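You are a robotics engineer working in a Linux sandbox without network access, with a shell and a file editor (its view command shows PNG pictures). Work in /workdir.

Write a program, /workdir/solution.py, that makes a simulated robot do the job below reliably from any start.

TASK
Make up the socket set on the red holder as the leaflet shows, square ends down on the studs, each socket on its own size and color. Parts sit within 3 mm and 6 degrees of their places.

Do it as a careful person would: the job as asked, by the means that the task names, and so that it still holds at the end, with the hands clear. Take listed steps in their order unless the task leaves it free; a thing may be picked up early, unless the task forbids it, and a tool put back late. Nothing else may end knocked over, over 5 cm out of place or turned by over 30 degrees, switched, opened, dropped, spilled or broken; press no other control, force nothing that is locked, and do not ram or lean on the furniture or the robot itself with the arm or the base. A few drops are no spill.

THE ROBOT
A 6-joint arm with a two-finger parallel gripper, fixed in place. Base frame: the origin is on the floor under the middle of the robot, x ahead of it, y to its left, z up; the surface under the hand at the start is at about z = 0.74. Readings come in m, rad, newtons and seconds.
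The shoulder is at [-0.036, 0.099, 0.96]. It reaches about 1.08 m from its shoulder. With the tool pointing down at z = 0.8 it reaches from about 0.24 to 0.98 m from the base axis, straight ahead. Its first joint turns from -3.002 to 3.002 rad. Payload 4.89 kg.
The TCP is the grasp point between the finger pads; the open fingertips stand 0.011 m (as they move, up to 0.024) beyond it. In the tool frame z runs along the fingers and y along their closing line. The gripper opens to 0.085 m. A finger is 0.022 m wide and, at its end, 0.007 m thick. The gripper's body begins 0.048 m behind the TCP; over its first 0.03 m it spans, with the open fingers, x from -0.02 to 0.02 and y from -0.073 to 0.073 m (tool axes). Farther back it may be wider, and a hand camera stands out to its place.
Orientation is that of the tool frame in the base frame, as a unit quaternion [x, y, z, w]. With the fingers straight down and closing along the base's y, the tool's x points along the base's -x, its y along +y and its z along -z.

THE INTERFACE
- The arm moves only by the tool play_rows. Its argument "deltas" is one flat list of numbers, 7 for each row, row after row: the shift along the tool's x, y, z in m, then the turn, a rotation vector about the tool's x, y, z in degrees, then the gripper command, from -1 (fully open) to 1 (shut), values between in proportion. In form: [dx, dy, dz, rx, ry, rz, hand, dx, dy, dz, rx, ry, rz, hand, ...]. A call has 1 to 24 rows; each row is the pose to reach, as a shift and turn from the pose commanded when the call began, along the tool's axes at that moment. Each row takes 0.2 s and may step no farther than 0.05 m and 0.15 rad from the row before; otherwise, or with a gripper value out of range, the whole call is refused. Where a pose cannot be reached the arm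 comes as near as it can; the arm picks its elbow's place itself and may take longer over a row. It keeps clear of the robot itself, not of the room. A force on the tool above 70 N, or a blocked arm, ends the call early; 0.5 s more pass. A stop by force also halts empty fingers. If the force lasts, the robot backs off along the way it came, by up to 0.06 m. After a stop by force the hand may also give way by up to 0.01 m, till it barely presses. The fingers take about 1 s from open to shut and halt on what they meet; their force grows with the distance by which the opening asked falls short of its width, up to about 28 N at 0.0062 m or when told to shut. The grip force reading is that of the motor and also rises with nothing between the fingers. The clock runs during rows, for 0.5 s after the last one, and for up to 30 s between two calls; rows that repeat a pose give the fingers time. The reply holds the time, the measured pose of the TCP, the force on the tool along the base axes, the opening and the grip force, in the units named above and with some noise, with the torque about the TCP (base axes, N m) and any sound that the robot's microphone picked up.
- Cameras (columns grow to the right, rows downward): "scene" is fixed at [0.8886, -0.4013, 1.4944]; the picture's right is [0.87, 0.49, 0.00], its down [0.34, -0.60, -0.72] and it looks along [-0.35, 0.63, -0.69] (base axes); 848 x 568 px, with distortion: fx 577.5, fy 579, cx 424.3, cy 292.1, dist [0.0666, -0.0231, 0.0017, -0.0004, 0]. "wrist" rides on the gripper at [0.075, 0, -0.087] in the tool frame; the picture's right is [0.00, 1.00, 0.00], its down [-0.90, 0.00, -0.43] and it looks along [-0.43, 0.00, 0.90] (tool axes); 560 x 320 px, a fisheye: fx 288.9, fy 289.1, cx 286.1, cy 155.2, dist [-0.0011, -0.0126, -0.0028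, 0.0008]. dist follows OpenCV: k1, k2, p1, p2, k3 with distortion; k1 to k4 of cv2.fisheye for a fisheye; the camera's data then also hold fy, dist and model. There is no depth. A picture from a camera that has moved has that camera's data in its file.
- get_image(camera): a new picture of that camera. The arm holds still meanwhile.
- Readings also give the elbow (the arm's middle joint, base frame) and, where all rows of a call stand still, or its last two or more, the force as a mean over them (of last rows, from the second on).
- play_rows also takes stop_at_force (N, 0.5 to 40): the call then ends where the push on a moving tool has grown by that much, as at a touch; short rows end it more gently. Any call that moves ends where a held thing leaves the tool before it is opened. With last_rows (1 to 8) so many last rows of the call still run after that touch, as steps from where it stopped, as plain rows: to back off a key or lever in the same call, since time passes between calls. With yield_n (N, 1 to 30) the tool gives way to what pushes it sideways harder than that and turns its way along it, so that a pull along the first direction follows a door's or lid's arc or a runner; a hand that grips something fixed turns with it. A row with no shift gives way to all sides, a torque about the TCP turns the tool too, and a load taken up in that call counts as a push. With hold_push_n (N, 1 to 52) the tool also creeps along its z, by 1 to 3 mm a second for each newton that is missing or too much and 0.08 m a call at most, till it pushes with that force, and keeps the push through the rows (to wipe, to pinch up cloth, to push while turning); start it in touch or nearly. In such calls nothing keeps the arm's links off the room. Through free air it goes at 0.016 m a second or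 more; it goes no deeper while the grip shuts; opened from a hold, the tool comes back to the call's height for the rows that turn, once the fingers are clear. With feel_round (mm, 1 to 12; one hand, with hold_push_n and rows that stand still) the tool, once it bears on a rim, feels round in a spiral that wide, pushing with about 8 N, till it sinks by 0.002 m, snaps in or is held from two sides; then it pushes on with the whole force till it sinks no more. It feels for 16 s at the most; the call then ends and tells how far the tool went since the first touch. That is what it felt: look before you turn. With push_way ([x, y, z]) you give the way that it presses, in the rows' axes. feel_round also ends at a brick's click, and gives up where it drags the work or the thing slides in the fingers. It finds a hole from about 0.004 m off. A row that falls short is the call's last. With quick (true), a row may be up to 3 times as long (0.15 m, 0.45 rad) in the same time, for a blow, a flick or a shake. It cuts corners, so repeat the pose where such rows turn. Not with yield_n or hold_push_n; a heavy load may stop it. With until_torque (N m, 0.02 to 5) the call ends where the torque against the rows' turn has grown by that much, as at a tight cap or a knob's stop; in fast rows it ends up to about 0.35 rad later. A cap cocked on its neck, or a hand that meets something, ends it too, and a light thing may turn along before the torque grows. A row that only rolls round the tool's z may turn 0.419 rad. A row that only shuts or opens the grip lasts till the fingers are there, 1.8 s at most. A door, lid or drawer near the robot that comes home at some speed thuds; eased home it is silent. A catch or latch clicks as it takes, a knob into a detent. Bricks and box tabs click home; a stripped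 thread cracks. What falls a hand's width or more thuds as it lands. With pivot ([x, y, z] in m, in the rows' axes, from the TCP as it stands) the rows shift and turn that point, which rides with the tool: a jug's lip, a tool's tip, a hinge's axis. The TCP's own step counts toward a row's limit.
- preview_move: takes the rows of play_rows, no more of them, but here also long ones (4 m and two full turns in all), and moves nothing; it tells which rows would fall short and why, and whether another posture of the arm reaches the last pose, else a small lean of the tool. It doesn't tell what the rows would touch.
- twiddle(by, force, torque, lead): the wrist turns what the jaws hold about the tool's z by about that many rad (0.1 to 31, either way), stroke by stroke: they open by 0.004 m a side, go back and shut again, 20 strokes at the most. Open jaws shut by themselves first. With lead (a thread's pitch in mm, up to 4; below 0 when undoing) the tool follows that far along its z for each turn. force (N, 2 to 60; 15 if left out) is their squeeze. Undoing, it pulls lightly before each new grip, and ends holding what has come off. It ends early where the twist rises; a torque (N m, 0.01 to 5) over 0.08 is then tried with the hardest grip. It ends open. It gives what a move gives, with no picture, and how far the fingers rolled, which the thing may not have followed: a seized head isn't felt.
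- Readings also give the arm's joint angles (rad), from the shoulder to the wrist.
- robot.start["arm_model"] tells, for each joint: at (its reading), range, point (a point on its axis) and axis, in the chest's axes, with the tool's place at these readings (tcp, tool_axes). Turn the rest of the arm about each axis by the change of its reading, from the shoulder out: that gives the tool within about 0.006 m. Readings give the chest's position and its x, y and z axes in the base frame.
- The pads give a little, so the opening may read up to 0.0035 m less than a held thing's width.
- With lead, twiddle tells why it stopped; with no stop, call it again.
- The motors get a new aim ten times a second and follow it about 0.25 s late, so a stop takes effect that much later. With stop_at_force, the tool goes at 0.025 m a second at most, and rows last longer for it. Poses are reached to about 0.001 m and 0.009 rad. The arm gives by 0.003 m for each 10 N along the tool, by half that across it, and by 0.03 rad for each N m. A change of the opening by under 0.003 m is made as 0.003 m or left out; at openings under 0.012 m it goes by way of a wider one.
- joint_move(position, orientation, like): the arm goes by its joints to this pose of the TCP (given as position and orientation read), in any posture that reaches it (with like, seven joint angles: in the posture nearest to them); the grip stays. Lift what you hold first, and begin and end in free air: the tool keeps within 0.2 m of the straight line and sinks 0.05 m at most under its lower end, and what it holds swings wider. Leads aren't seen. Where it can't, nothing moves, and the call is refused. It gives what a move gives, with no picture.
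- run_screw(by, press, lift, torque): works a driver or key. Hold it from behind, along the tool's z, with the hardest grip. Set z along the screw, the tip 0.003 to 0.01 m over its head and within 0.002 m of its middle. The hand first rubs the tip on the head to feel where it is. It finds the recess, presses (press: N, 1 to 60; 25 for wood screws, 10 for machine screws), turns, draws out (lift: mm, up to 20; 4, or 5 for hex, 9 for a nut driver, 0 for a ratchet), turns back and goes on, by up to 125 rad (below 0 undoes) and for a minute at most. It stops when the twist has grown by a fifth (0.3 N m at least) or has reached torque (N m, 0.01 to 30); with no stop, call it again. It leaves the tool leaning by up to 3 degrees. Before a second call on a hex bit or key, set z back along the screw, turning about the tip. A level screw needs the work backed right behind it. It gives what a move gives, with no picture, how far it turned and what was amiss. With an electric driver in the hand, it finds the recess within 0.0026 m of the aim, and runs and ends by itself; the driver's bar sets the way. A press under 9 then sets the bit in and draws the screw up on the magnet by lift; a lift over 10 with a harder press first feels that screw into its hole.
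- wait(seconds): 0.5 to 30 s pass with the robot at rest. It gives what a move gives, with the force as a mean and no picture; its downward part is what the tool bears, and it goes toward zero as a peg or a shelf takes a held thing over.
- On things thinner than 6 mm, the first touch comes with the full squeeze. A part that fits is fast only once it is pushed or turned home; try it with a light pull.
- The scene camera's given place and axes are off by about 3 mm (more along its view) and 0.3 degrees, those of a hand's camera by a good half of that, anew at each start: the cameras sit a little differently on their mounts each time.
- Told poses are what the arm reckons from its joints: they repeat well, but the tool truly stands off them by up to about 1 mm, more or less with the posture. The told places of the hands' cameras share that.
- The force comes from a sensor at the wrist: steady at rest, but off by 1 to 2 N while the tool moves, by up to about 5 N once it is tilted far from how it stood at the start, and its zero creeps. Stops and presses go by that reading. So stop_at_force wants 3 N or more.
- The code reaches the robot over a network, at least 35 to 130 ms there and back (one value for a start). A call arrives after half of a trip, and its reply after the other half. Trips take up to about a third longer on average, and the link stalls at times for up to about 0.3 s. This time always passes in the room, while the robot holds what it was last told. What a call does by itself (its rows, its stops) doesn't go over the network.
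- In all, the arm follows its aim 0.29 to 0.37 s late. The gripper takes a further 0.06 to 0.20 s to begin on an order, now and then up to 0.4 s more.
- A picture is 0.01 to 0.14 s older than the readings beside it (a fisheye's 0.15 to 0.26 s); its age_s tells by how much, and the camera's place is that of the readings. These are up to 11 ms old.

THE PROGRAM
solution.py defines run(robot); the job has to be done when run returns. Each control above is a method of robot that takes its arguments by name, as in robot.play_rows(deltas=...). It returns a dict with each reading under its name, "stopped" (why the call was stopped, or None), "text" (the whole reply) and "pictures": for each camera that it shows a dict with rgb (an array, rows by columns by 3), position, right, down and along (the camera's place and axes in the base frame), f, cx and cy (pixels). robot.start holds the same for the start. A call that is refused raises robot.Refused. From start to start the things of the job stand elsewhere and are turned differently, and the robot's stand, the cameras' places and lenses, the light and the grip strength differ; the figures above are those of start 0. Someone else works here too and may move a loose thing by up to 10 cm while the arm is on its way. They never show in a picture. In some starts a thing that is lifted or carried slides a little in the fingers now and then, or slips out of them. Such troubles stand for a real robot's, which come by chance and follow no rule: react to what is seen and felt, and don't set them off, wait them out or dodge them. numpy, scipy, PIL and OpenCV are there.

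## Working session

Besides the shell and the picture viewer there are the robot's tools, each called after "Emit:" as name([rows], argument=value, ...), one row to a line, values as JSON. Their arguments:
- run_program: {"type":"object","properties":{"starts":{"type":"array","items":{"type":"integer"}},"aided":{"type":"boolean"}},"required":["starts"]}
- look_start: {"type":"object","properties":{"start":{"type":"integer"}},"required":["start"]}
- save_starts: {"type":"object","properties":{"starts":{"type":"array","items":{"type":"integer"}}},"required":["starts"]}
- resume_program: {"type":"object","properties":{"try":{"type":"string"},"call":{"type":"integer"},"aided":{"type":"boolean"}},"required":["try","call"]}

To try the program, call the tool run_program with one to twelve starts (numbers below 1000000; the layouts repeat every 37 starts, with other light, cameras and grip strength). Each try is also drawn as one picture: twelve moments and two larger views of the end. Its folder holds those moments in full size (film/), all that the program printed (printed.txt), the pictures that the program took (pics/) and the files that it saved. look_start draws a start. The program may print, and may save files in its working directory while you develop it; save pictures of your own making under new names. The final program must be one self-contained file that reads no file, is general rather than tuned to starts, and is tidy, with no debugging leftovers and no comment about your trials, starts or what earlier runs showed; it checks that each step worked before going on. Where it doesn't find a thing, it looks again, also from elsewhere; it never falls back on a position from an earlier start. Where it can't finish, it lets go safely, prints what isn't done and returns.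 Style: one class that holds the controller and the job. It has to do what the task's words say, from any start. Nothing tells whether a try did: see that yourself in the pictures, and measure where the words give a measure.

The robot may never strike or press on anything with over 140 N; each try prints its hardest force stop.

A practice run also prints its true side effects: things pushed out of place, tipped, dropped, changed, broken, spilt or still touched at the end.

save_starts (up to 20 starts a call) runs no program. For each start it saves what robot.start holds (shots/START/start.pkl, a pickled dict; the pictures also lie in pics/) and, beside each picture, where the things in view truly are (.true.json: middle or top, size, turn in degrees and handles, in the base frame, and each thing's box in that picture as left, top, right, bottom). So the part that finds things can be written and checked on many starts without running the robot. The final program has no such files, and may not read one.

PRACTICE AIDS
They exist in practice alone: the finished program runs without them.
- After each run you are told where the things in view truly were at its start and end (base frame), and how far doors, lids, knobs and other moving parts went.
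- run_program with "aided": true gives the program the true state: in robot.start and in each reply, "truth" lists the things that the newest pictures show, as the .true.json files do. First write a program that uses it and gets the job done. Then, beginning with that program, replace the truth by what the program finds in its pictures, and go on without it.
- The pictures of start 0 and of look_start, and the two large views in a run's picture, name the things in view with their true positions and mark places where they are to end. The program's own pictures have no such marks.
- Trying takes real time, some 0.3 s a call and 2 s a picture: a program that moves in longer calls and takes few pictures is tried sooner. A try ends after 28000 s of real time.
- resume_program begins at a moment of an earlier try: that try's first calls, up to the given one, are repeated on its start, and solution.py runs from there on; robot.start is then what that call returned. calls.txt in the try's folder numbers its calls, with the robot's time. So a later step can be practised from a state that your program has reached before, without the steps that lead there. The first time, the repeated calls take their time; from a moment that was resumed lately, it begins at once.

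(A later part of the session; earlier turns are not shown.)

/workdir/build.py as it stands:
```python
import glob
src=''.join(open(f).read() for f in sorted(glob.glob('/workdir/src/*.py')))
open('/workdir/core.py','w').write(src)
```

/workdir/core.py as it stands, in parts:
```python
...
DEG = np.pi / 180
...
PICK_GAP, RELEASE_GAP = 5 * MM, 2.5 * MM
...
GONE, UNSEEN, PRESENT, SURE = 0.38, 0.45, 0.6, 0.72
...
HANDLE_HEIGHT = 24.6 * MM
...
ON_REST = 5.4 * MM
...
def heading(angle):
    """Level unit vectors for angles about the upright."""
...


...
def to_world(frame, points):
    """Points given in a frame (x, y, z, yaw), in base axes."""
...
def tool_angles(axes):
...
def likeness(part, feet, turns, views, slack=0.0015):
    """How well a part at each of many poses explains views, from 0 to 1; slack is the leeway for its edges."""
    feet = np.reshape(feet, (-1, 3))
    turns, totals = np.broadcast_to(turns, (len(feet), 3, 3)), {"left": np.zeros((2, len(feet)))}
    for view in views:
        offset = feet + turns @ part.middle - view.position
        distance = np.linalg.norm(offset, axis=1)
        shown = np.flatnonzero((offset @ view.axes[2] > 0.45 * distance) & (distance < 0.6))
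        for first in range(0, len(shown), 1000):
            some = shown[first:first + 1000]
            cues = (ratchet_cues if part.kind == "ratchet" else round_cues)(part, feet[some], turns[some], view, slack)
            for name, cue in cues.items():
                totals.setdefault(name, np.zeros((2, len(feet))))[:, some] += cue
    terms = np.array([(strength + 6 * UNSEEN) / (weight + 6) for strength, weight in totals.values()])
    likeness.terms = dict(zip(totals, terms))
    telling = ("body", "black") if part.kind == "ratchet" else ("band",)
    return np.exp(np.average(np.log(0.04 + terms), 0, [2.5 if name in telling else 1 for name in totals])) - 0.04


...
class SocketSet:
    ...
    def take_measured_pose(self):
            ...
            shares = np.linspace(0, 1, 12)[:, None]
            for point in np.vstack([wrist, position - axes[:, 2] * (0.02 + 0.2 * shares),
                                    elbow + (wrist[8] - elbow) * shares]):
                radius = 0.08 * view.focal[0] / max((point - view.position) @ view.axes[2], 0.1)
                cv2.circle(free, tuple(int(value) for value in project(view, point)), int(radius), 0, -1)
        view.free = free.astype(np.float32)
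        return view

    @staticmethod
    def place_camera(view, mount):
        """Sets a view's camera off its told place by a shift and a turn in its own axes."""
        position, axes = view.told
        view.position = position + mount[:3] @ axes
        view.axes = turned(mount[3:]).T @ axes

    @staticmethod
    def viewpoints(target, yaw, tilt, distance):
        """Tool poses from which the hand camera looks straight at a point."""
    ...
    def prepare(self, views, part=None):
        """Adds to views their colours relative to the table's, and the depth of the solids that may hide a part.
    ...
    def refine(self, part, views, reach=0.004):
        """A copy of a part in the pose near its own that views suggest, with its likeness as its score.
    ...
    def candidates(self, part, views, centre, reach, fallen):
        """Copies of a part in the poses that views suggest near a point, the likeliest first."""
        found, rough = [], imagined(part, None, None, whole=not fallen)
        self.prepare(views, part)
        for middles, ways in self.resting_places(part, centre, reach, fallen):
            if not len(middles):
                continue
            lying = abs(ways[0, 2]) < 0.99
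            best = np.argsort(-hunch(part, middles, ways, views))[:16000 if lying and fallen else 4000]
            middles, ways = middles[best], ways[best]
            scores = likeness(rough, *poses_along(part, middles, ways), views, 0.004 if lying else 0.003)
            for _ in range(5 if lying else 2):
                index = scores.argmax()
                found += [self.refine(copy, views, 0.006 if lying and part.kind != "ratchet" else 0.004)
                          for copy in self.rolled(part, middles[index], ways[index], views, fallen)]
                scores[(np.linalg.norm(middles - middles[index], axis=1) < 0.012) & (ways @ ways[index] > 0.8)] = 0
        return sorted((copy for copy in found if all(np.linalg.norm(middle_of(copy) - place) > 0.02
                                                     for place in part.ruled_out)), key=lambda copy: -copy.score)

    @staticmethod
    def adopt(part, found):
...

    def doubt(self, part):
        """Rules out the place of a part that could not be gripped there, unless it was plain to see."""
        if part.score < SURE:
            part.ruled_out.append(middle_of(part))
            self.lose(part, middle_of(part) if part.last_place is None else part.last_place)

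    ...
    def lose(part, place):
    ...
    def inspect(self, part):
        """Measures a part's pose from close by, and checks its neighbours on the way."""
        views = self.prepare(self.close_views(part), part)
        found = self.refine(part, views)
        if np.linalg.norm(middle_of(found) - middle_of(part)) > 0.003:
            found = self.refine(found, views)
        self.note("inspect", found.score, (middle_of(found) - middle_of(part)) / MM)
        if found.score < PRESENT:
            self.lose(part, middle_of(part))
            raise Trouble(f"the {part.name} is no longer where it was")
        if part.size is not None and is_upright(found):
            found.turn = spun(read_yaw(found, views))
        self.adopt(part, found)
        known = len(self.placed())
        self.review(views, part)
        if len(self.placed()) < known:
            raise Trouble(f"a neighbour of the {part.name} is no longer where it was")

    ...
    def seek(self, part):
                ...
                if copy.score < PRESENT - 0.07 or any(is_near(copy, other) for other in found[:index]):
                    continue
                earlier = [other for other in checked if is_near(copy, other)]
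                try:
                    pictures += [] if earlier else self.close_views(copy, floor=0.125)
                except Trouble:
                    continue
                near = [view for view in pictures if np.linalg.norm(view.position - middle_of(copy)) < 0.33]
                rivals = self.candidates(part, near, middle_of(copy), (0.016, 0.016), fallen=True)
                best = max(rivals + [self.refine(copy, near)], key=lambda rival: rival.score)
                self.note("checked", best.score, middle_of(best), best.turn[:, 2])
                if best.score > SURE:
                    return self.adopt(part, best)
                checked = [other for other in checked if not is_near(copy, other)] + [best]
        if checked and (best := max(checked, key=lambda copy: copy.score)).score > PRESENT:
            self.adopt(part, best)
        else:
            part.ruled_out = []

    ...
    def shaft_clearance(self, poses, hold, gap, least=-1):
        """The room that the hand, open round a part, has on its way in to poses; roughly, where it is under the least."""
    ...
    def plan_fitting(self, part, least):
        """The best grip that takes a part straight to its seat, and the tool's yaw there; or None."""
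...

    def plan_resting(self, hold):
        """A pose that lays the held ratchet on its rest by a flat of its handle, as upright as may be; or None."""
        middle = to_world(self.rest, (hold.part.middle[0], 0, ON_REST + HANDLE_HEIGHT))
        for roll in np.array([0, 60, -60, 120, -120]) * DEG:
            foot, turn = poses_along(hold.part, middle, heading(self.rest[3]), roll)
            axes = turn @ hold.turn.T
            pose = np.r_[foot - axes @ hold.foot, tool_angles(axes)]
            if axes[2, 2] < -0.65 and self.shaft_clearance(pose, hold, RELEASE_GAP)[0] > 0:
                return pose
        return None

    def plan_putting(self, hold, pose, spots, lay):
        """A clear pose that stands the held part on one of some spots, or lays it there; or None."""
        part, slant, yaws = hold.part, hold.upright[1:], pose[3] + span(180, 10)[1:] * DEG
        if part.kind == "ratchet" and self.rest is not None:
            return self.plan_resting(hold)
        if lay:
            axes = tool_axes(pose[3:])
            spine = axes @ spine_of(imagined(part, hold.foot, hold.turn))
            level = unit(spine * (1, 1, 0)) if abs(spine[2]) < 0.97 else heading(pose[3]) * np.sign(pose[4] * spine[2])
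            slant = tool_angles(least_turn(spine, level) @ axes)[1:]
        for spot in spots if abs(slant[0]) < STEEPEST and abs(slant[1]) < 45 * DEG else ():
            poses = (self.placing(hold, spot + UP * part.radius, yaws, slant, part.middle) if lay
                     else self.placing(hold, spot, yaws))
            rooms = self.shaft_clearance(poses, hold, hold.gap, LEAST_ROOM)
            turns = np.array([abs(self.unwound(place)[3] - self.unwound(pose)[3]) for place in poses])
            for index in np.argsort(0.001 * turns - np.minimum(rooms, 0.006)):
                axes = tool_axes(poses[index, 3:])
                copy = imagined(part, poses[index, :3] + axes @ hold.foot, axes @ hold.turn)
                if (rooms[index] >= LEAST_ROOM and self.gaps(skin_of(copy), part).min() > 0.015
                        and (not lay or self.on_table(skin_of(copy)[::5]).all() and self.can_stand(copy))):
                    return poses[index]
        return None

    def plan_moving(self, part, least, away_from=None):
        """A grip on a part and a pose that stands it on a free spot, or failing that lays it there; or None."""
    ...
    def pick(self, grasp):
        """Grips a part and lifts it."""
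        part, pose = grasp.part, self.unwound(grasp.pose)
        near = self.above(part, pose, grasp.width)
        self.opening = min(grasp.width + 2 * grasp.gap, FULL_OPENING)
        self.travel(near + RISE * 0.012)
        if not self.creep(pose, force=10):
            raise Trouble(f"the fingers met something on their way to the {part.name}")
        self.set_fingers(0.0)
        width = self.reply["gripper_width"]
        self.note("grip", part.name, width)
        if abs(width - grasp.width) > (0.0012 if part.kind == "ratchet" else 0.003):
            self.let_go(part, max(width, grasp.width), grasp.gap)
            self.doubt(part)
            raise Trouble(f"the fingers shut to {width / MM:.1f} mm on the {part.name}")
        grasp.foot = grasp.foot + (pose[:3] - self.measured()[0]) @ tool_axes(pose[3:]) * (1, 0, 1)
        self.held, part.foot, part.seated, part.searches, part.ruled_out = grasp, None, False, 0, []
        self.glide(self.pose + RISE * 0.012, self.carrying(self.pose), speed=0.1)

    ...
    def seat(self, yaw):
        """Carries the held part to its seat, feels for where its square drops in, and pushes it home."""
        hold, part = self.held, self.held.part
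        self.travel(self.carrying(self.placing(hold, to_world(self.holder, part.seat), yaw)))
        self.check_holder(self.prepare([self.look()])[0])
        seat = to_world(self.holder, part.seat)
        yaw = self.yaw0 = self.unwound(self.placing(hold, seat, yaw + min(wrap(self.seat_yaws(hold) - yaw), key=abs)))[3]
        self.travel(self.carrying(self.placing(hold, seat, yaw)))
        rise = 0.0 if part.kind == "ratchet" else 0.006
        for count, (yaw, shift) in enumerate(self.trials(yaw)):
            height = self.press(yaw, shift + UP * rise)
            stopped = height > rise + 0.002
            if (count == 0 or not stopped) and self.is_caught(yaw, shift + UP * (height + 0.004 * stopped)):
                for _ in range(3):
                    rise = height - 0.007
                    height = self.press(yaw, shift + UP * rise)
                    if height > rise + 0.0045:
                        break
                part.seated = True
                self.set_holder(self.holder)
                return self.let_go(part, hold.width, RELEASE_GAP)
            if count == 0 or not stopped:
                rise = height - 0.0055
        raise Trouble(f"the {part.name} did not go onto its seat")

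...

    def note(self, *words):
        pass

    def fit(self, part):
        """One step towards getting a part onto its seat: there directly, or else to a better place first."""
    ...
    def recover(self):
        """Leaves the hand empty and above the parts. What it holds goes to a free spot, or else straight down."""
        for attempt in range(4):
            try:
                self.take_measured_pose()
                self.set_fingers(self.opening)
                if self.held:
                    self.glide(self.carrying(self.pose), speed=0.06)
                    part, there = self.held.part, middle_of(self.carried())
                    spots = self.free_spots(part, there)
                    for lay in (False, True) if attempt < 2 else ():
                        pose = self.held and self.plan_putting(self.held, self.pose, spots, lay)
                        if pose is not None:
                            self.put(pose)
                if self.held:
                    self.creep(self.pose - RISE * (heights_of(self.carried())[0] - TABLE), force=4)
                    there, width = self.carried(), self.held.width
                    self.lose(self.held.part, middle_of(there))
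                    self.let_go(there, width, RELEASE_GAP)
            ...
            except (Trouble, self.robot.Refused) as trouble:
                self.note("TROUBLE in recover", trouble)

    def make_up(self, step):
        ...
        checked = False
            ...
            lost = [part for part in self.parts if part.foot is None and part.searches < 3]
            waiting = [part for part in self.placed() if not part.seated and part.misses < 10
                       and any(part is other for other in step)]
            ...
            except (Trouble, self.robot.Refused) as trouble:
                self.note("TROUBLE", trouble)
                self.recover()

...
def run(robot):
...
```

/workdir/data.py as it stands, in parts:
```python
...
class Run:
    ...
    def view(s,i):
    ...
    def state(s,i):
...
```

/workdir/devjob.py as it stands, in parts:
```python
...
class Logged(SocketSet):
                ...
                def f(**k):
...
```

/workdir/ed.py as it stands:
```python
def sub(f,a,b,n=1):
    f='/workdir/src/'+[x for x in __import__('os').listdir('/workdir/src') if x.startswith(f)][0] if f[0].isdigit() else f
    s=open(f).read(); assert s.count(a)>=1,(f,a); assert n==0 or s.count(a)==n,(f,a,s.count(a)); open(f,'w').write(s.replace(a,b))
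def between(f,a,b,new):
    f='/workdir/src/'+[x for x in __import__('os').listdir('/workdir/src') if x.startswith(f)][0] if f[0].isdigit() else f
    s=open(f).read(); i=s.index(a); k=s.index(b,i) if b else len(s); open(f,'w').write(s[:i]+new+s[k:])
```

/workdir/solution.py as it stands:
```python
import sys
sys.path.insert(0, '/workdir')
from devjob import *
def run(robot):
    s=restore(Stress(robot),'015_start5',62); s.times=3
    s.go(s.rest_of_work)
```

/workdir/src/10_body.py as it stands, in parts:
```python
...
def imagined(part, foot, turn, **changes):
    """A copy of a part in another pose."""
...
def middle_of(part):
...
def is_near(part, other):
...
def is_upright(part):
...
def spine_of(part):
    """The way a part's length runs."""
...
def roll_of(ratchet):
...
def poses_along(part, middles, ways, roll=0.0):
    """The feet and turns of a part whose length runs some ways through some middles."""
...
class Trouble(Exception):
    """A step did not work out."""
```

```bash
cd /workdir && ls runs | tail -8; cat lg.sh; ./lg.sh '019*' 300 360 170 | tail -80; cat src/40_holder.py | sed -n 1,206p | grep -n "def " 
```

```text
015_start6
016_start10
016_start7
016_start8
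016_start9
017_start5
018_start7
019_start5
#!/bin/bash
# lg.sh RUN pFROM pTO
awk -v a=$2 -v b=$3 '{p=substr($2,2)+0; if(p>=a&&p<=b) print}' runs/$1/log.txt | grep -vE "STOP stopped in row .*force on the tool changed|\] border|\] review|seated\?|SOUGHT" | sed -E 's/^\[([0-9]+) (p[0-9]+) [0-9]+s\]/\1 \2/' | cut -c1-${4:-120}
850 p302 candidate 0.5875 [0.514 0.267 0.772] [-0.593 -0.747 0.301]
894 p323 candidate 0.5695 [0.511 0.273 0.769] [-0.27 -0.303 0.914]
894 p323 SEEK ratchet [0.537 0.254 0.771]
902 p327 candidate 0.7062 [0.532 0.253 0.769] [-0.061 -0.054 -0.997]
908 p330 checked 0.7306 [0.532 0.253 0.769] [-0.019 -0.019 -1.]
908 p330 -- ratchet
914 p333 inspect 0.727 [-0.229 -0.478 0.16]
914 p333 pick [0.511 0.262 0.782] [-41. -0. 27.] w 0.0141 room 0.002024 gap 0.005
917 p333 grip ratchet 0.0141
918 p333 PUT [0.524 0.273 0.782] [-42. 0. -30.]
923 p333 -- ratchet
929 p336 inspect 0.7146 [-0.841 0.005 -0.656]
929 p336 pick [0.512 0.259 0.786] [-222. -0. -28.] w 0.0141 room 0.006202 gap 0.0025
932 p336 grip ratchet 0.0144
933 p336 PUT [0.525 0.274 0.786] [-222. 0. 30.]
938 p336 -- ratchet
945 p339 inspect 0.761 [0.12 -1.087 0.174]
945 p339 pick [0.523 0.271 0.783] [-42. -0. -29.] w 0.0141 room 0.002233 gap 0.005
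948 p339 grip ratchet 0.0141
949 p339 PUT [0.523 0.273 0.782] [-42. 1. -30.]
5:    def redness(view):
10:    def holder_pattern(points, blur):
20:    def match_holder(self, views, centre, reach, yaws, step):
45:    def search_holder(self, views, centre, reach):
52:    def find_numerals(self, view, frame):
72:    def fit_holder(self, views):
80:            def misses(change):
95:    def set_holder(self, frame):
101:    def check_holder(self, view):
117:    def find_holder_again(self):
131:    def calibrate(self, views):
137:        def misses(values):
149:    def bench(self):
154:    def find_leaflet(self, views):
163:        def scores(frames):
183:    def find_bench(self):
```

```bash
cd /workdir && cat t_room.py; cat data.py; cat t_bench.py; cat t_sv.py
```

```text
from data import *
import time
CASES=(('016_start9',64,1),('016_start10',211,11),('016_start8',267,8),('016_start7',298,11),('016_start8',398,13),('016_start10',254,13),('016_start10',258,13),('016_start8',283,9),('016_start10',103,5),('016_start10',12,0))
for run,i,k in CASES:
    r,j,p=at(run,i+2,k)
    loc=(middle_of(p)-j.holder[:3])@spun(j.holder[3])/MM
    print(run,p.name,loc,'axis',p.turn[:,2]@spun(j.holder[3]),round(p.score,2))
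    t=time.time()
    for least in (0.002,0,-0.003):
        plan=j.plan_fitting(p,least) or j.plan_moving(p,least)
        if plan: break
    if plan: g=plan[0]; print('   ',least,'pose',np.round(g.pose[3:]/DEG),'w',round(g.width,4),'gap',round(g.gap,4),'room',j.grip_rooms([g],-1)/MM,'to',plan[1] if np.ndim(plan[1])==0 else np.round(plan[1][3:]/DEG),round(time.time()-t,1))
    else: print('    none',round(time.time()-t,1))
import pickle,glob,json,os
from core import *
from devjob import tname, truth_pose
def job():
    st=pickle.load(open('/workdir/shots/0/start.pkl','rb')); return SocketSet(Record(start=st))
class Run:
    def __init__(s,d):
        s.d=d=d if '/' in d else (glob.glob(f'/workdir/runs/{d}')+glob.glob(f'/workdir/runs/{d}_*'))[0]
        p=pickle.load(open(d+'/meta.pkl','rb')); s.meta=p['meta']; s.mount=p['mount']; s.j=job(); s.j.mount=s.mount
        s.files=[f for f in sorted(glob.glob(d+'/pics/*.png'),key=lambda f:int(os.path.basename(f).split('_')[0])) if not os.path.basename(f).startswith('000')]
        s.files=s.files[-len(s.meta):] if len(s.files)>len(s.meta) else s.files
    def view(s,i):
        m=s.meta[i]; c=json.load(open(s.files[i][:-4]+'.json')); c['rgb']=cv2.imread(s.files[i])[...,::-1]
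        s.j.reply=m['reply']; v=s.j.view_of(c,m['camera']=='wrist'); v.m=m; v.i=i; return v
    def state(s,i):
        m=s.meta[i]; j=s.j; j.holder=m['holder']; j.leaflet=m['leaflet']; j.reply=m['reply']; j.steps=make_parts(); j.parts=sum(j.steps,[])
        if len(m['parts'][0])==4:
            old=j.parts[:7]+j.parts[7:14][::-1]+j.parts[14:]
            for p,(f,a,y,st) in zip(old,m['parts']): p.foot,p.turn,p.seated=f,(spun(y or 0) if a[2]>0.999 else poses_along(p,a,a)[1]),st
            h=m['held']; j.held=h and Record(part=old[h['part']],foot=h['foot'],turn=tool_axes((0,h['tilt'],0)).T@spun(h['spin']))
            return j
        for p,(f,t,st) in zip(j.parts,m['parts']): p.foot,p.turn,p.seated=f,t,st
        j.rest=m['rest']
        j.held=m['held'] and Record(**dict(m['held'],part=j.parts[m['held']['part']]))
        return j
    def truth(s,upto):
        T={}
        for m in s.meta[:upto+1]:
            for t in m['truth'] or []: T[t['name']]=t
        return T
def u8(v,g=1): return (255*(np.clip(v,0,255)/255)**g).astype(np.uint8).copy()
def save(ims,cols,path='/workdir/v/a.png',sc=1):
    ims=[cv2.resize(i,None,fx=sc,fy=sc,interpolation=cv2.INTER_CUBIC) if sc!=1 else i for i in ims]
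    while len(ims)%cols: ims.append(ims[0]*0)
    cv2.imwrite(path,np.vstack([np.hstack(ims[i:i+cols]) for i in range(0,len(ims),cols)])[...,::-1])
def at(run,i,k=None):
    "state after the inspection whose last picture is i-1"
    r=Run(run); j=r.state(i-1); j.table=r.meta[i-1]['table']; j.take_measured_pose(); j.note=lambda *w:0
    if k is not None:
        p=j.parts[k]; vs=j.prepare([r.view(i-2),r.view(i-1)],p); j.adopt(p,j.refine(p,vs)); return r,j,p
    return r,j
np.set_printoptions(precision=3,suppress=True,linewidth=200)
"scores and errors of all close inspections, by kind"
from t_lying import *
from multiprocessing import Pool
def one(run):
    r=Run(run); last=None; out=[]
    for i,name in events(run):
        if i+1>=len(r.meta): continue
        j=r.state(i); p=[q for q in j.parts if q.name==name][0]
        if p.foot is None or p.kind=='ratchet': continue
        if last is not None and np.linalg.norm(last-middle_of(p))<0.01: continue
        last=middle_of(p)
        t=[t for t in r.meta[i+1]['truth'] or [] if t['name']==tname(p)]
        if t and np.linalg.norm(t[0]['centre']-middle_of(p))>0.012: continue
        if not t and (p.kind!='extension' or is_lying(p)): continue
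        vs=j.prepare([r.view(i),r.view(i+1)],p); f=j.refine(p,vs)
        if np.linalg.norm(middle_of(f)-middle_of(p))>0.003: f=j.refine(f,vs)
        e=np.linalg.norm(t[0]['centre']-middle_of(f))/MM if t else 0
        ang=abs(np.degrees(np.arccos(np.clip(f.turn[2,2],-1,1)))-t[0]['tilt']) if t else 0
        out.append((p.kind,bool(is_lying(p)),f.score,e,ang,run,i))
    return out
if __name__=='__main__':
    res=sum(Pool(2).map(one,sys.argv[1:] or ['016_start7','016_start8','016_start9','016_start10','015_start3','015_start4','015_start5','015_start6']),[])
    for kind in ('deep','short','adapter','extension'):
        for ly in (False,True):
            a=np.array([x[2:5] for x in res if x[:2]==(kind,ly)])
            if len(a): print(kind,ly,len(a),'score',np.percentile(a[:,0],(0,10,50)).round(2),'err',np.percentile(a[:,1],(50,90,100)).round(1),'ang',np.percentile(a[:,2],(50,90,100)).round(0))
    print([(x[5][9:],x[6],round(float(x[2]),2),round(float(x[3]),1),round(float(x[4]))) for x in res if x[3]>3.2 or x[4]>6 or x[2]<0.62])
"the survey again, on a run's first pictures"
from data import *
import sys,time
from multiprocessing import Pool
def one(run):
    r=Run(run); n=next(i for i,m in enumerate(r.meta) if m['stage']!='start'); j=r.state(n); j.rest=None
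    for p in j.parts: p.foot=None; p.turn=np.eye(3)
    vs=[r.view(i) for i in range(n-12,n)]; j.views_round=lambda *a:[]; out=[]
    j.note=lambda *w: out.append(w); t0=time.time(); j.survey(vs); T=r.truth(n-1)
    s=run[6:]+f' {time.time()-t0:.0f}s'
    low=[]
    for w in out:
        p=[q for q in j.parts if q.name==w[1]][0]; t=T.get(tname(p)); sc=[float(x) for x in w[2]]
        e=np.linalg.norm(t['centre']-middle_of(p))/MM if t and p.foot is not None and p.kind!='ratchet' else 0
        if p.size is None or sc[0]<0.7 or e>3.5 or sc[1]>0.55: s+=f' | {p.name[:10]} {sc[:2] if p.kind!="ratchet" else sc[0]} e{e:.0f}'
    return s
if __name__=='__main__': print('\n'.join(Pool(2).map(one,sys.argv[1:] or ['016_start7','016_start8','016_start9','016_start10','015_start3','015_start4','015_start5','015_start6'])))
```

```bash
cd /workdir && cp -r src src_old4 && cat > /tmp/e.py <<'EOF'
from ed import *
sub('50','''        if np.linalg.norm(middle_of(found) - middle_of(part)) > 0.003:
            found = self.refine(found, views)
''','''        if np.linalg.norm(middle_of(found) - middle_of(part)) > 0.003:
            found = self.refine(found, views)
        if part.kind == "ratchet" and not is_upright(part):
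            found = self.best_near(found, views)
''')
sub('50','''                rivals = self.candidates(part, near, middle_of(copy), (0.016, 0.016), fallen=True)
                best = max(rivals + [self.refine(copy, near)], key=lambda rival: rival.score)
''','''                best = self.best_near(copy, near)
''')
between('50','    def doubt(','    @staticmethod\n    def lose','''    def doubt(self, part, empty=True):
        """Rules out the pose of a part that could not be gripped in it, or its whole place, unless it was plain to see."""
        if part.score < SURE:
            part.ruled_out.append((imagined(part, part.foot, part.turn), empty))
            self.lose(part, middle_of(part) if part.last_place is None else part.last_place)

''')
sub('45','''        return sorted((copy for copy in found if all(np.linalg.norm(middle_of(copy) - place) > 0.02
                                                     for place in part.ruled_out)), key=lambda copy: -copy.score)
''','''        for wrong, empty in part.ruled_out:
            found = [copy for copy in found
                     if not (is_near(copy, wrong) and (empty or spine_of(copy) @ spine_of(wrong) > 0.9))]
        return sorted(found, key=lambda copy: -copy.score)

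    def best_near(self, part, views):
        """A copy of a part in the likeliest pose of any kind round about its own."""
        rivals = self.candidates(part, views, middle_of(part), (0.016, 0.016), fallen=True)
        return max(rivals + [self.refine(part, views)], key=lambda rival: rival.score)
''')
sub('70','''            self.doubt(part)
            raise Trouble(f"the fingers shut''','''            if width < 0.005 or part.kind != "ratchet":
                self.doubt(part, empty=width < 0.005)
            raise Trouble(f"the fingers shut''')
between('70','    def plan_resting','    def plan_putting','''    def plan_resting(self, hold):
        """A pose that lays the held ratchet on its rest by a flat of its handle, more upright than it lay there; or None."""
        part, middle = hold.part, to_world(self.rest, (hold.part.middle[0], 0, ON_REST + HANDLE_HEIGHT))
        for roll in np.array([0, 60, -60, 120, -120]) * DEG:
            rested = imagined(part, *poses_along(part, middle, heading(self.rest[3]), roll))
            if part.foot is not None and np.linalg.norm(middle_of(part) - middle) < 0.008 and (
                    spine_of(part) @ spine_of(rested) > 0.99 and abs(roll) > abs(roll_of(part)) - 10 * DEG):
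                break
            axes = rested.turn @ hold.turn.T
            pose = np.r_[rested.foot - axes @ hold.foot, tool_angles(axes)]
            if axes[2, 2] < -0.65 and self.shaft_clearance(pose, hold, RELEASE_GAP)[0] > 0:
                return pose
        return None

''')
sub('80','part.misses < 10','part.misses < 12')
EOF
python /tmp/e.py && python build.py && cat > t_p339.py <<'EOF'
from data import *
r=Run('019_start5'); i=339; j=r.state(i-1); j.table=r.meta[i-1]['table']; j.take_measured_pose(); j.note=lambda *w:0
p=j.parts[16]; vs=j.prepare([r.view(k) for k in range(i-3,i)],p); f=j.best_near(j.refine(p,vs),vs); j.adopt(p,f)
print(f.score,roll_of(p)/DEG,middle_of(p),to_world(j.rest,(p.middle[0],0,ON_REST+HANDLE_HEIGHT)))
for least in (0.002,0,-0.003):
    a=j.plan_fitting(p,least); b=j.plan_moving(p,least)
    print(least,a and (a[0].pose[3:]/DEG,a[0].upright/DEG,a[1]/DEG),b and (b[0].pose[3:]/DEG,b[0].gap,b[1][3:]/DEG))
EOF
python t_p339.py; timeout 500 python t_sv.py
```

```text
0.8102332805891611 59.99999999999998 [0.534 0.254 0.77 ] [0.534 0.253 0.77 ]
0.002 None (array([-41.459,   0.   ,  30.   ]), 0.0025, array([-42.181,   0.   , -30.   ]))
0 (array([-41.459,   0.   ,  30.   ]), array([  0.,   0., -30.]), np.float64(315.4622570531068)) (array([-41.459,   0.   ,  30.   ]), 0.005, array([-42.181,   0.   , -30.   ]))
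-0.003 (array([-41.459,   0.   ,  30.   ]), array([  0.,   0., -30.]), np.float64(315.4622570531068)) (array([-41.459,   0.   ,  30.   ]), 0.005, array([-42.181,   0.   , -30.   ]))
art7 33s | green deep [0.77, 0.77] e1 | blue deep  [0.83, 0.83] e1 | ratchet 0.75 e0 | white deep [0.83, 0.83] e1 | white shor [0.82, 0.82] e0 | adapter [0.78, 0.45] e1 | extension [0.79, 0.56] e0
art8 37s | orange dee [0.81, 0.81] e2 | yellow dee [0.8, 0.8] e3 | blue deep  [0.8, 0.8] e2 | purple dee [0.8, 0.78] e2 | blue short [0.63, 0.31] e2 | green shor [0.69, 0.35] e2 | ratchet 0.73 e0 | white deep [0.82, 0.82] e2 | white shor [0.77, 0.76] e3 | adapter [0.76, 0.45] e2 | extension [0.79, 0.64] e0
art9 38s | orange dee [0.79, 0.79] e1 | blue deep  [0.81, 0.81] e2 | purple dee [0.79, 0.67] e1 | purple sho [0.63, 0.35] e1 | ratchet 0.75 e0 | white deep [0.77, 0.74] e1 | white shor [0.76, 0.7] e1 | adapter [0.77, 0.77] e1 | extension [0.77, 0.45] e0
art10 41s | ratchet 0.76 e0 | white shor [0.82, 0.82] e1 | adapter [0.75, 0.45] e1 | extension [0.86, 0.58] e0
art3 37s | orange dee [0.86, 0.86] e1 | yellow dee [0.87, 0.87] e1 | purple sho [0.81, 0.81] e2 | ratchet 0.77 e0 | white shor [0.82, 0.57] e2 | adapter [0.76, 0.45] e1 | extension [0.83, 0.68] e0
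art4 38s | red deep s [0.78, 0.77] e1 | orange dee [0.79, 0.79] e2 | purple sho [0.68, 0.33] e0 | red short  [0.69, 0.49] e1 | ratchet 0.73 e0 | white deep [0.81, 0.81] e0 | white shor [0.75, 0.75] e1 | adapter [0.71, 0.45] e1 | extension [0.78, 0.48] e0
art5 45s | red deep s [0.82, 0.56] e2 | purple sho [0.77, 0.32] e4 | ratchet 0.77 e0 | white shor [0.77, 0.77] e3 | adapter [0.8, 0.45] e3 | extension [0.84, 0.47] e0
art6 36s | yellow dee [0.84, 0.78] e1 | green deep [0.68, 0.67] e1 | blue deep  [0.83, 0.83] e1 | purple dee [0.82, 0.82] e2 | ratchet 0.78 e0 | white deep [0.81, 0.81] e2 | white shor [0.82, 0.81] e1 | adapter [0.8, 0.45] e2 | extension [0.85, 0.59] e0
```

```bash
cd /workdir && cat src/40_holder.py && cat > final.py <<'EOF'
"core.py without the development notes -> final_solution.py"
import re,subprocess,ast
subprocess.run(['python','build.py'])
s=open('core.py').read()
s=s.replace('''    def note(self, *words):
        pass

''','')
s=s.replace('self.note("TROUBLE in recover", trouble)','print(f"While clearing the hand: {trouble}.")').replace('self.note("TROUBLE", trouble)','print(f"Starting afresh: {trouble}.")')
s=s.replace('yaw = self.yaw0 = ','yaw = ').replace('    likeness.terms = dict(zip(totals, terms))\n','')
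L=s.split('\n'); drop=set()
for n in ast.walk(ast.parse(s)):
    if isinstance(n,ast.Expr) and isinstance(n.value,ast.Call) and getattr(n.value.func,'attr','')=='note': drop|=set(range(n.lineno-1,n.end_lineno))
s='\n'.join(l for i,l in enumerate(L) if i not in drop)
s=re.sub(r'\n{4,}','\n\n\n',s)
ast.parse(s); assert 'note' not in s.replace('denote','')
open('final_solution.py','w').write(s)
print(len(s.split('\n')),'lines; long:',[i+1 for i,l in enumerate(s.split('\n')) if len(l)>120])
EOF
python final.py; python -m pyflakes final_solution.py 2>&1 | head
```

```text
    # ---- The holder and the leaflet ----

    @staticmethod
    def redness(view):
        rgb = cv2.GaussianBlur(view.rgb, (0, 0), 0.8)
        return np.clip(((rgb[..., 0] - rgb[..., 1:].max(-1)) / (rgb.sum(-1) + 25) - 0.1) / 0.15, 0, 1)

    @staticmethod
    def holder_pattern(points, blur):
        """How red the holder and its surroundings are at points in its axes."""
        inside = (PLATE[:2] - np.abs(points[..., :2])).min(-1)
        marks = [(x, y, radius) for x, radius in zip(STUD_X, [0.008, 0.008, *DISC_RADII[2:]])
                 for y in (DEEP_ROW, SHORT_ROW)]
        marks += [(*BOSS[:2], 0.015), (*CRADLE[:2], 0.012)] + [(x, y, 0.004) for x, y, _ in NUMERALS]
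        for x, y, radius in marks:
            inside = np.minimum(inside, np.hypot(points[..., 0] - x, points[..., 1] - y) - radius)
        return np.clip(0.5 + inside / blur, 0, 1).astype(np.float32)

    def match_holder(self, views, centre, reach, yaws, step):
        """The holder's best fitting frame within reach of a point, and how well it fits (up to 1)."""
        ground = lattice(span(reach + 0.24, step), span(reach + 0.24, step), TABLE + PLATE[2]) + (*centre[:2], 0)
        red = seen = 0
        for view in views:
            pixels = project(view, ground)
            weight = sample(view.free, pixels)
            red, seen = red + sample(self.redness(view), pixels) * weight, seen + weight
        red, seen = red / np.maximum(seen, 1), np.minimum(seen, 1)
        patch, best = lattice(span(0.24, step), span(0.24, step)), (-1, None)
        for yaw in yaws:
            local = patch @ spun(yaw)
            window = (np.abs(local[..., :2]) < PLATE[:2] + 0.025).all(-1).astype(np.float32)
            pattern = self.holder_pattern(local, 2 * step) * window
            n, r, rr, p, pp, rp = (cv2.matchTemplate(image, kernel, cv2.TM_CCORR) for image, kernel in (
                (seen, window), (red, window), (red * red, window), (seen, pattern), (seen, pattern ** 2),
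                (red, pattern)))
            n = np.maximum(n, 0.4 * window.sum())
            score = (rp - r * p / n) / np.sqrt(np.maximum((rr - r * r / n) * (pp - p * p / n), 0) + 0.002 * n * n)
            score *= np.minimum(n / (0.7 * window.sum()), 1)
            row, column = np.unravel_index(score.argmax(), score.shape)
            if score.max() > best[0]:
                best = score.max(), np.r_[ground[row + len(patch) // 2, column + len(patch) // 2, :2], TABLE, yaw]
        return best[1], best[0]

    def search_holder(self, views, centre, reach):
        """Finds the holder, turned any way, to a few millimetres. Gives None where it is not in view."""
        frame, _ = self.match_holder(views, centre, reach, np.arange(0, 360, 6) * DEG, 0.005)
        yaws = frame[3] + np.r_[span(5, 1), 180 + span(5, 1)] * DEG
        frame, score = self.match_holder(views, frame, 0.03, yaws, 0.002)
        return frame if score > 0.55 else None

    def find_numerals(self, view, frame):
        """The holder's white numerals that a view shows clear on red: their indices and pixels."""
        patch = lattice(span(0.0115, 0.00025), np.arange(-28, 27) * 0.00025)
        indices, pixels = [], []
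        for index, numeral in enumerate(NUMERALS):
            middle = numeral
            if sample(view.free, project(view, to_world(frame, middle + patch[::6, ::6]))).min() < 1:
                continue
            for _ in range(4):
                rgb = sample(view.rgb, project(view, to_world(frame, middle + patch)))
                low, high = np.percentile(rgb[..., 1], (30, 95))
                ink = np.clip((rgb[..., 1] - low) / (high - low + 1e-6) - 0.2, 0, 1) + 1e-9
                middle = middle + np.tensordot(ink, patch, 2) / ink.sum()
            border = np.concatenate([rgb[0], rgb[-1], rgb[:, 0], rgb[:, -1]])
            red = (border[:, 0] > 1.6 * border[:, 1] + 4).mean()
            if red > 0.96 and high > 2 * low + 10 and np.linalg.norm(middle - numeral) < 0.006:
                indices.append(index)
                pixels.append(project(view, to_world(frame, middle)))
        return indices, np.reshape(pixels, (-1, 2))

    def fit_holder(self, views):
        """Brings the holder's frame up to date from its numerals. Tells whether enough of them agreed."""
        frame = self.holder
        for _ in range(2):
            found = [(view, *self.find_numerals(view, frame)) for view in views]
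            if sum(len(indices) for _, indices, _ in found) < 2:
                return False

            def misses(change):
                moved = frame + (change[0], change[1], 0, change[2])
                return np.concatenate([(project(view, to_world(moved, NUMERALS[indices])) - pixels).ravel()
                                       for view, indices, pixels in found])

            change = least_squares(lambda x: np.r_[misses(x) / 0.3, x / (0.004, 0.004, 0.02)], np.zeros(3),
                                   loss="soft_l1", x_scale=0.001).x
            errors = np.linalg.norm(misses(change).reshape(-1, 2), axis=1)
            frame = frame + (change[0], change[1], 0, change[2])
        agreeing = (errors < 0.8).sum()
        if agreeing < max(0.6 * len(errors), 2 if np.linalg.norm(frame - self.holder) < 0.004 else 3):
            return False
        self.set_holder(frame)
        return True

    def set_holder(self, frame):
        self.holder = frame
        for part in self.parts:
            if part.seated:
                part.foot, part.turn = to_world(frame, part.seat), spun(frame[3])

    def check_holder(self, view):
        """Makes sure by its numerals, or else its border, that the holder is where it was; finds it anew if not."""
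        if self.fit_holder([view]):
            return
        outward = heading(np.arange(120) * 3 * DEG) * PLATE
        border = outward / np.abs(outward / PLATE).max(-1, keepdims=True)
        normals = np.where(np.abs(border) > PLATE - 1e-6, np.sign(border), 0) * 0.004
        red = self.redness(view)
        (inner, top, foot), seen = zip(*((sample(red, pixels), seen) for pixels, seen, _ in (
            sighted(view, to_world(self.holder, points))
            for points in (border - normals + UP * PLATE[2], border + normals + UP * PLATE[2], border + normals))))
        seen = np.min(seen, 0) > 0
        self.note("border", seen.sum(), (inner - np.minimum(top, foot) > 0.4)[seen].mean())
        if seen.sum() < 6 or (inner - np.minimum(top, foot) > 0.4)[seen].mean() < 0.7:
            self.find_holder_again()

    def find_holder_again(self):
        self.glide(self.clear_above(np.r_[self.pose[:2], max(self.pose[2], TABLE + 0.16), self.pose[3:]]), speed=0.1)
        before, views = self.holder, []
        for side in (-1, 1):
            views.append(self.look_at(to_world(before, (side * 0.06, -0.02, 0)), self.pose[3], 0.32, 0, floor=0.18))
        if not self.fit_holder(views):
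            frame = self.search_holder(views, before, 0.15)
            if frame is None:
                raise Trouble("the holder was not found again")
            self.set_holder(frame)
            self.fit_holder(views)
        if np.abs(wrap(self.holder - before)).max() > 0.02:
            raise Trouble("the holder has been moved")

    def calibrate(self, views):
        """Finds how the hand camera sits on its mount, from the numerals seen from several sides."""
        found = [(view, *self.find_numerals(view, self.holder)) for view in views]
        if sum(len(indices) >= 3 for _, indices, _ in found) < 3:
            return False

        def misses(values):
            errors = []
            for view, indices, pixels in found:
                self.place_camera(view, values[4:])
                errors.append((project(view, to_world(self.holder + values[:4], NUMERALS[indices])) - pixels).ravel())
            return np.r_[np.concatenate(errors) / 0.25, values[2] / 0.0005, values[4:7] / 0.002, values[7:] / 0.004]

        values = least_squares(misses, np.zeros(10), loss="soft_l1", x_scale=0.001).x
        errors = misses(values)
        self.holder, self.mount = self.holder + values[:4], values[4:]
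        return np.median(np.abs(errors)) < 2

    def bench(self):
        """A frame at the holder with x along the bench and y away from the robot."""
        away = (self.holder[:2] - self.shoulder[:2]) @ heading(self.holder[3] + np.pi / 2)[:2] > 0
        return np.r_[self.holder[:2], TABLE, self.holder[3] + (0 if away else np.pi)]

    def find_leaflet(self, views):
        """Finds the leaflet by its dark red pictures on a white board. Tells whether it did."""
        board = lattice(span(0.2, 0.01), np.arange(0.01, 0.29, 0.01)).reshape(-1, 3)
        inside = np.max([np.min([board[:, 0] - left, right - board[:, 0], board[:, 1] - low, high - board[:, 1]], 0)
                         for left, right, low, high in LEAFLET_PANELS], 0)
        pattern = np.clip(0.5 + inside / 0.012, 0, 1)
        layers = [cv2.GaussianBlur(np.dstack([self.redness(view), view.grey / np.percentile(view.grey, 97),
                                              view.free]), (0, 0), 2) for view in views]

        def scores(frames):
            points = frames[:, None, :3] + board @ np.array([leaflet_axes(frame).T for frame in frames])
            total = weights = 0
            for view, layer in zip(views, layers):
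                red, light, free = np.moveaxis(sample(layer, project(view, points)), -1, 0)
                fit = correlation(red, pattern, free) - correlation(light, pattern, free)
                total, weights = total + fit / 2 * free.mean(-1), weights + free.mean(-1)
            return total / np.maximum(weights, 0.8)

        best = to_world(self.bench(), (0, 0.24, 0)).tolist() + [self.bench()[3]]
        for along, across, step, turn in ((0.33, 0.15, 0.015, 18), (0.02, 0.02, 0.004, 6), (0.004, 0.004, 0.002, 1.5)):
            places = to_world(best, lattice(span(along, step), span(across, step)).reshape(-1, 3))
            frames = [np.column_stack([places, np.full(len(places), best[3] + yaw)])
                      for yaw in span(turn, turn / 3) * DEG]
            fits = np.concatenate([scores(group) for group in frames])
            best = np.vstack(frames)[fits.argmax()]
        if fits.max() > 0.55:
            self.leaflet = best
        return fits.max() > 0.55

    def find_bench(self):
        """Finds the holder and the leaflet, and calibrates the hand camera over the holder."""
        views = [self.view_of(self.robot.start["pictures"]["scene"], False)]
        for bearing in (30, -15, 75, None):
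            self.holder = self.search_holder(views, (0.5, 0.2), 0.6)
            if self.holder is not None and self.find_leaflet(views):
                break
            if bearing is None:
                raise Trouble("the holder and the leaflet were not found")
            self.glide(np.r_[self.pose[:2], 1.12, self.pose[3:]], self.unwound(np.r_[
                self.shoulder + heading(bearing * DEG) * 0.5 + UP * 0.16, bearing * DEG, 15 * DEG, 0]))
            views = [view for view in views if view.on_hand] + [self.look(), self.look("scene")]
        for turn in (0, 45 * DEG):
            bench = self.bench()
            yaws = bench[3] + turn + np.array([0, 90, 180, 270]) * DEG
            views = [self.look_at(to_world(bench, (0, 0, 0.01)), yaw, 0.26, tilt=5 * DEG, floor=0.14)
                     for yaw in sorted(yaws, key=lambda yaw: self.unwound(np.r_[bench[:3], yaw, 0, 0])[3])]
            frame = self.search_holder(views[-2:], self.holder, 0.15)
            if frame is not None:
                self.holder = frame
                if self.calibrate(views):
                    self.find_leaflet(views)
                    return views
        raise Trouble("the holder's numerals could not be made out")
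1819 lines; long: [242, 294, 458, 497, 834, 869, 1237, 1255, 1293, 1330, 1381, 1418, 1440, 1469, 1488, 1544, 1558, 1562, 1605, 1609, 1744]
python3.13: No module named pyflakes
```

```bash
cd /workdir && cp final_solution.py solution.py
```

```text
(no output)
```

Emit:
run_program(starts=[0,1])

```text
start 0: the program ran to its end; ended at 1113 s after 436 calls; force stops 0; side effects: none; picture: runs/020_start0/film.png
truly, at the start (base frame, m): socket holder middle [0.588, 0.249, 0.759], turned -46.0 degrees; red banded socket middle [0.386, 0.398, 0.759], turned 59.0 degrees; red banded deep socket middle [0.787, 0.053, 0.779], turned 122.0 degrees; orange banded socket middle [0.663, -0.124, 0.759], turned -12.0 degrees; orange banded deep socket middle [0.762, 0.002, 0.779], turned 21.0 degrees; yellow banded socket middle [0.4, 0.493, 0.759], turned 73.0 degrees; yellow banded deep socket middle [0.442, 0.091, 0.779], turned -120.0 degrees; green banded socket middle [0.358, 0.534, 0.759], turned 96.0 degrees; green banded deep socket middle [0.46, 0.544, 0.779], turned 130.0 degrees; blue banded socket middle [0.817, 0.092, 0.759], turned 146.0 degrees; blue banded deep socket middle [0.255, 0.292, 0.779], turned 102.0 degrees; purple banded socket middle [0.902, 0.159, 0.759], turned 135.0 degrees; purple banded deep socket middle [0.353, 0.355, 0.779], turned -51.0 degrees; white banded socket middle [0.887, 0.024, 0.759], turned -68.0 degrees; white banded deep socket middle [0.605, 0.43, 0.779], turned 139.0 degrees; square drive adapter middle [0.525, 0.504, 0.759], turned 154.0 degrees
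truly, at the end (base frame, m): socket holder middle [0.588, 0.249, 0.759], turned -46.0 degrees; red banded socket middle [0.476, 0.352, 0.771], turned 47.0 degrees; red banded deep socket middle [0.528, 0.402, 0.791], turned 137.0 degrees; orange banded socket middle [0.503, 0.325, 0.771], turned -43.0 degrees; orange banded deep socket middle [0.554, 0.375, 0.791], turned 47.0 degrees; yellow banded socket middle [0.53, 0.297, 0.771], turned 137.0 degrees; yellow banded deep socket middle [0.581, 0.347, 0.791], turned -43.0 degrees; green banded socket middle [0.559, 0.267, 0.771], turned 137.0 degrees; green banded deep socket middle [0.61, 0.318, 0.791], turned 137.0 degrees; blue banded socket middle [0.589, 0.237, 0.771], turned -133.0 degrees; blue banded deep socket middle [0.64, 0.287, 0.791], turned 46.0 degrees; purple banded socket middle [0.621, 0.204, 0.771], turned 137.0 degrees; purple banded deep socket middle [0.673, 0.254, 0.791], turned -43.0 degrees; white banded socket middle [0.656, 0.168, 0.771], turned -133.0 degrees; white banded deep socket middle [0.708, 0.218, 0.791], turned -134.0 degrees; square drive adapter middle [0.693, 0.13, 0.771], turned 137.0 degrees
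Starting afresh: the arm fell short of a pose.
The socket set is made up.

start 1: the program ran to its end; ended at 1057 s after 412 calls; force stops 0; side effects: none; picture: runs/020_start1/film.png
truly, at the start (base frame, m): socket holder middle [0.702, 0.328, 0.759], turned -47.0 degrees; red banded socket middle [0.368, 0.602, 0.759], turned -152.0 degrees; red banded deep socket middle [1.003, 0.062, 0.779], turned -22.0 degrees; orange banded socket middle [0.996, 0.248, 0.759], turned -98.0 degrees; orange banded deep socket middle [0.807, -0.055, 0.779], turned -28.0 degrees; yellow banded socket middle [0.479, 0.67, 0.759], turned -30.0 degrees; yellow banded deep socket middle [0.746, 0.086, 0.779], turned -180.0 degrees; green banded socket middle [0.519, 0.481, 0.759], turned -133.0 degrees; green banded deep socket middle [0.598, 0.559, 0.779], turned -3.0 degrees; blue banded socket middle [0.834, 0.402, 0.759], turned -179.0 degrees; blue banded deep socket middle [0.432, 0.392, 0.779], turned 11.0 degrees; purple banded socket middle [0.877, 0.352, 0.759], turned 125.0 degrees; purple banded deep socket middle [0.356, 0.444, 0.779], turned -110.0 degrees; white banded socket middle [0.921, 0.144, 0.759], turned -3.0 degrees; white banded deep socket middle [0.589, 0.642, 0.779], turned -99.0 degrees; square drive adapter middle [0.53, 0.178, 0.759], turned -19.0 degrees
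truly, at the end (base frame, m): socket holder middle [0.702, 0.328, 0.759], turned -47.0 degrees; red banded socket middle [0.592, 0.434, 0.771], turned -134.0 degrees; red banded deep socket middle [0.645, 0.483, 0.791], turned 46.0 degrees; orange banded socket middle [0.618, 0.406, 0.771], turned -134.0 degrees; orange banded deep socket middle [0.671, 0.455, 0.791], turned 46.0 degrees; yellow banded socket middle [0.645, 0.378, 0.771], turned -134.0 degrees; yellow banded deep socket middle [0.697, 0.427, 0.791], turned 136.0 degrees; green banded socket middle [0.673, 0.348, 0.771], turned 136.0 degrees; green banded deep socket middle [0.725, 0.397, 0.791], turned -44.0 degrees; blue banded socket middle [0.702, 0.316, 0.771], turned 136.0 degrees; blue banded deep socket middle [0.755, 0.365, 0.791], turned 46.0 degrees; purple banded socket middle [0.733, 0.282, 0.771], turned 46.0 degrees; purple banded deep socket middle [0.786, 0.331, 0.791], turned -135.0 degrees; white banded socket middle [0.767, 0.245, 0.771], turned 45.0 degrees; white banded deep socket middle [0.82, 0.294, 0.791], turned -134.0 degrees; square drive adapter middle [0.803, 0.207, 0.771], turned -44.0 degrees
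The socket set is made up.
```

View /workdir/runs/020_start0/film.png

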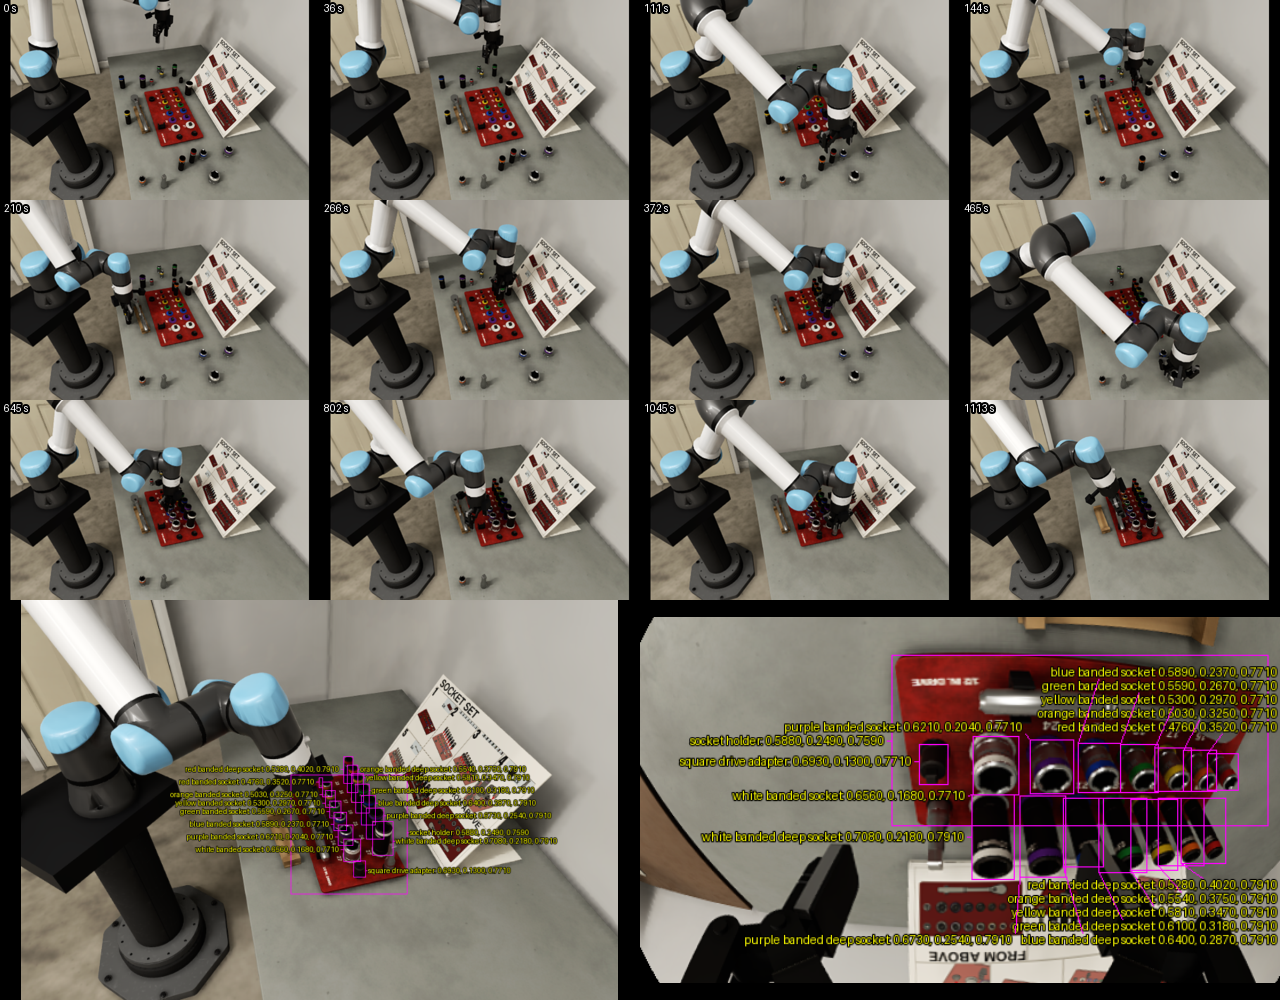

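```bash
cd /workdir; ls runs/020_start0 runs/020_start0/film; grep -n "short\|fell" runs/020_start0/calls.txt | head; head -5 runs/020_start0/calls.txt
```

```text
runs/020_start0:
calls.txt
film
film.png
pics
printed.txt
solution.py

runs/020_start0/film:
00_0s.png
01_36s.png
02_111s.png
03_144s.png
04_210s.png
05_266s.png
06_372s.png
07_465s.png
08_645s.png
09_802s.png
10_1045s.png
11_1113s.png
1 8.8 s play_rows
2 8.8 s get_image
3 13.0 s play_rows
4 13.1 s get_image
5 16.5 s play_rows
```

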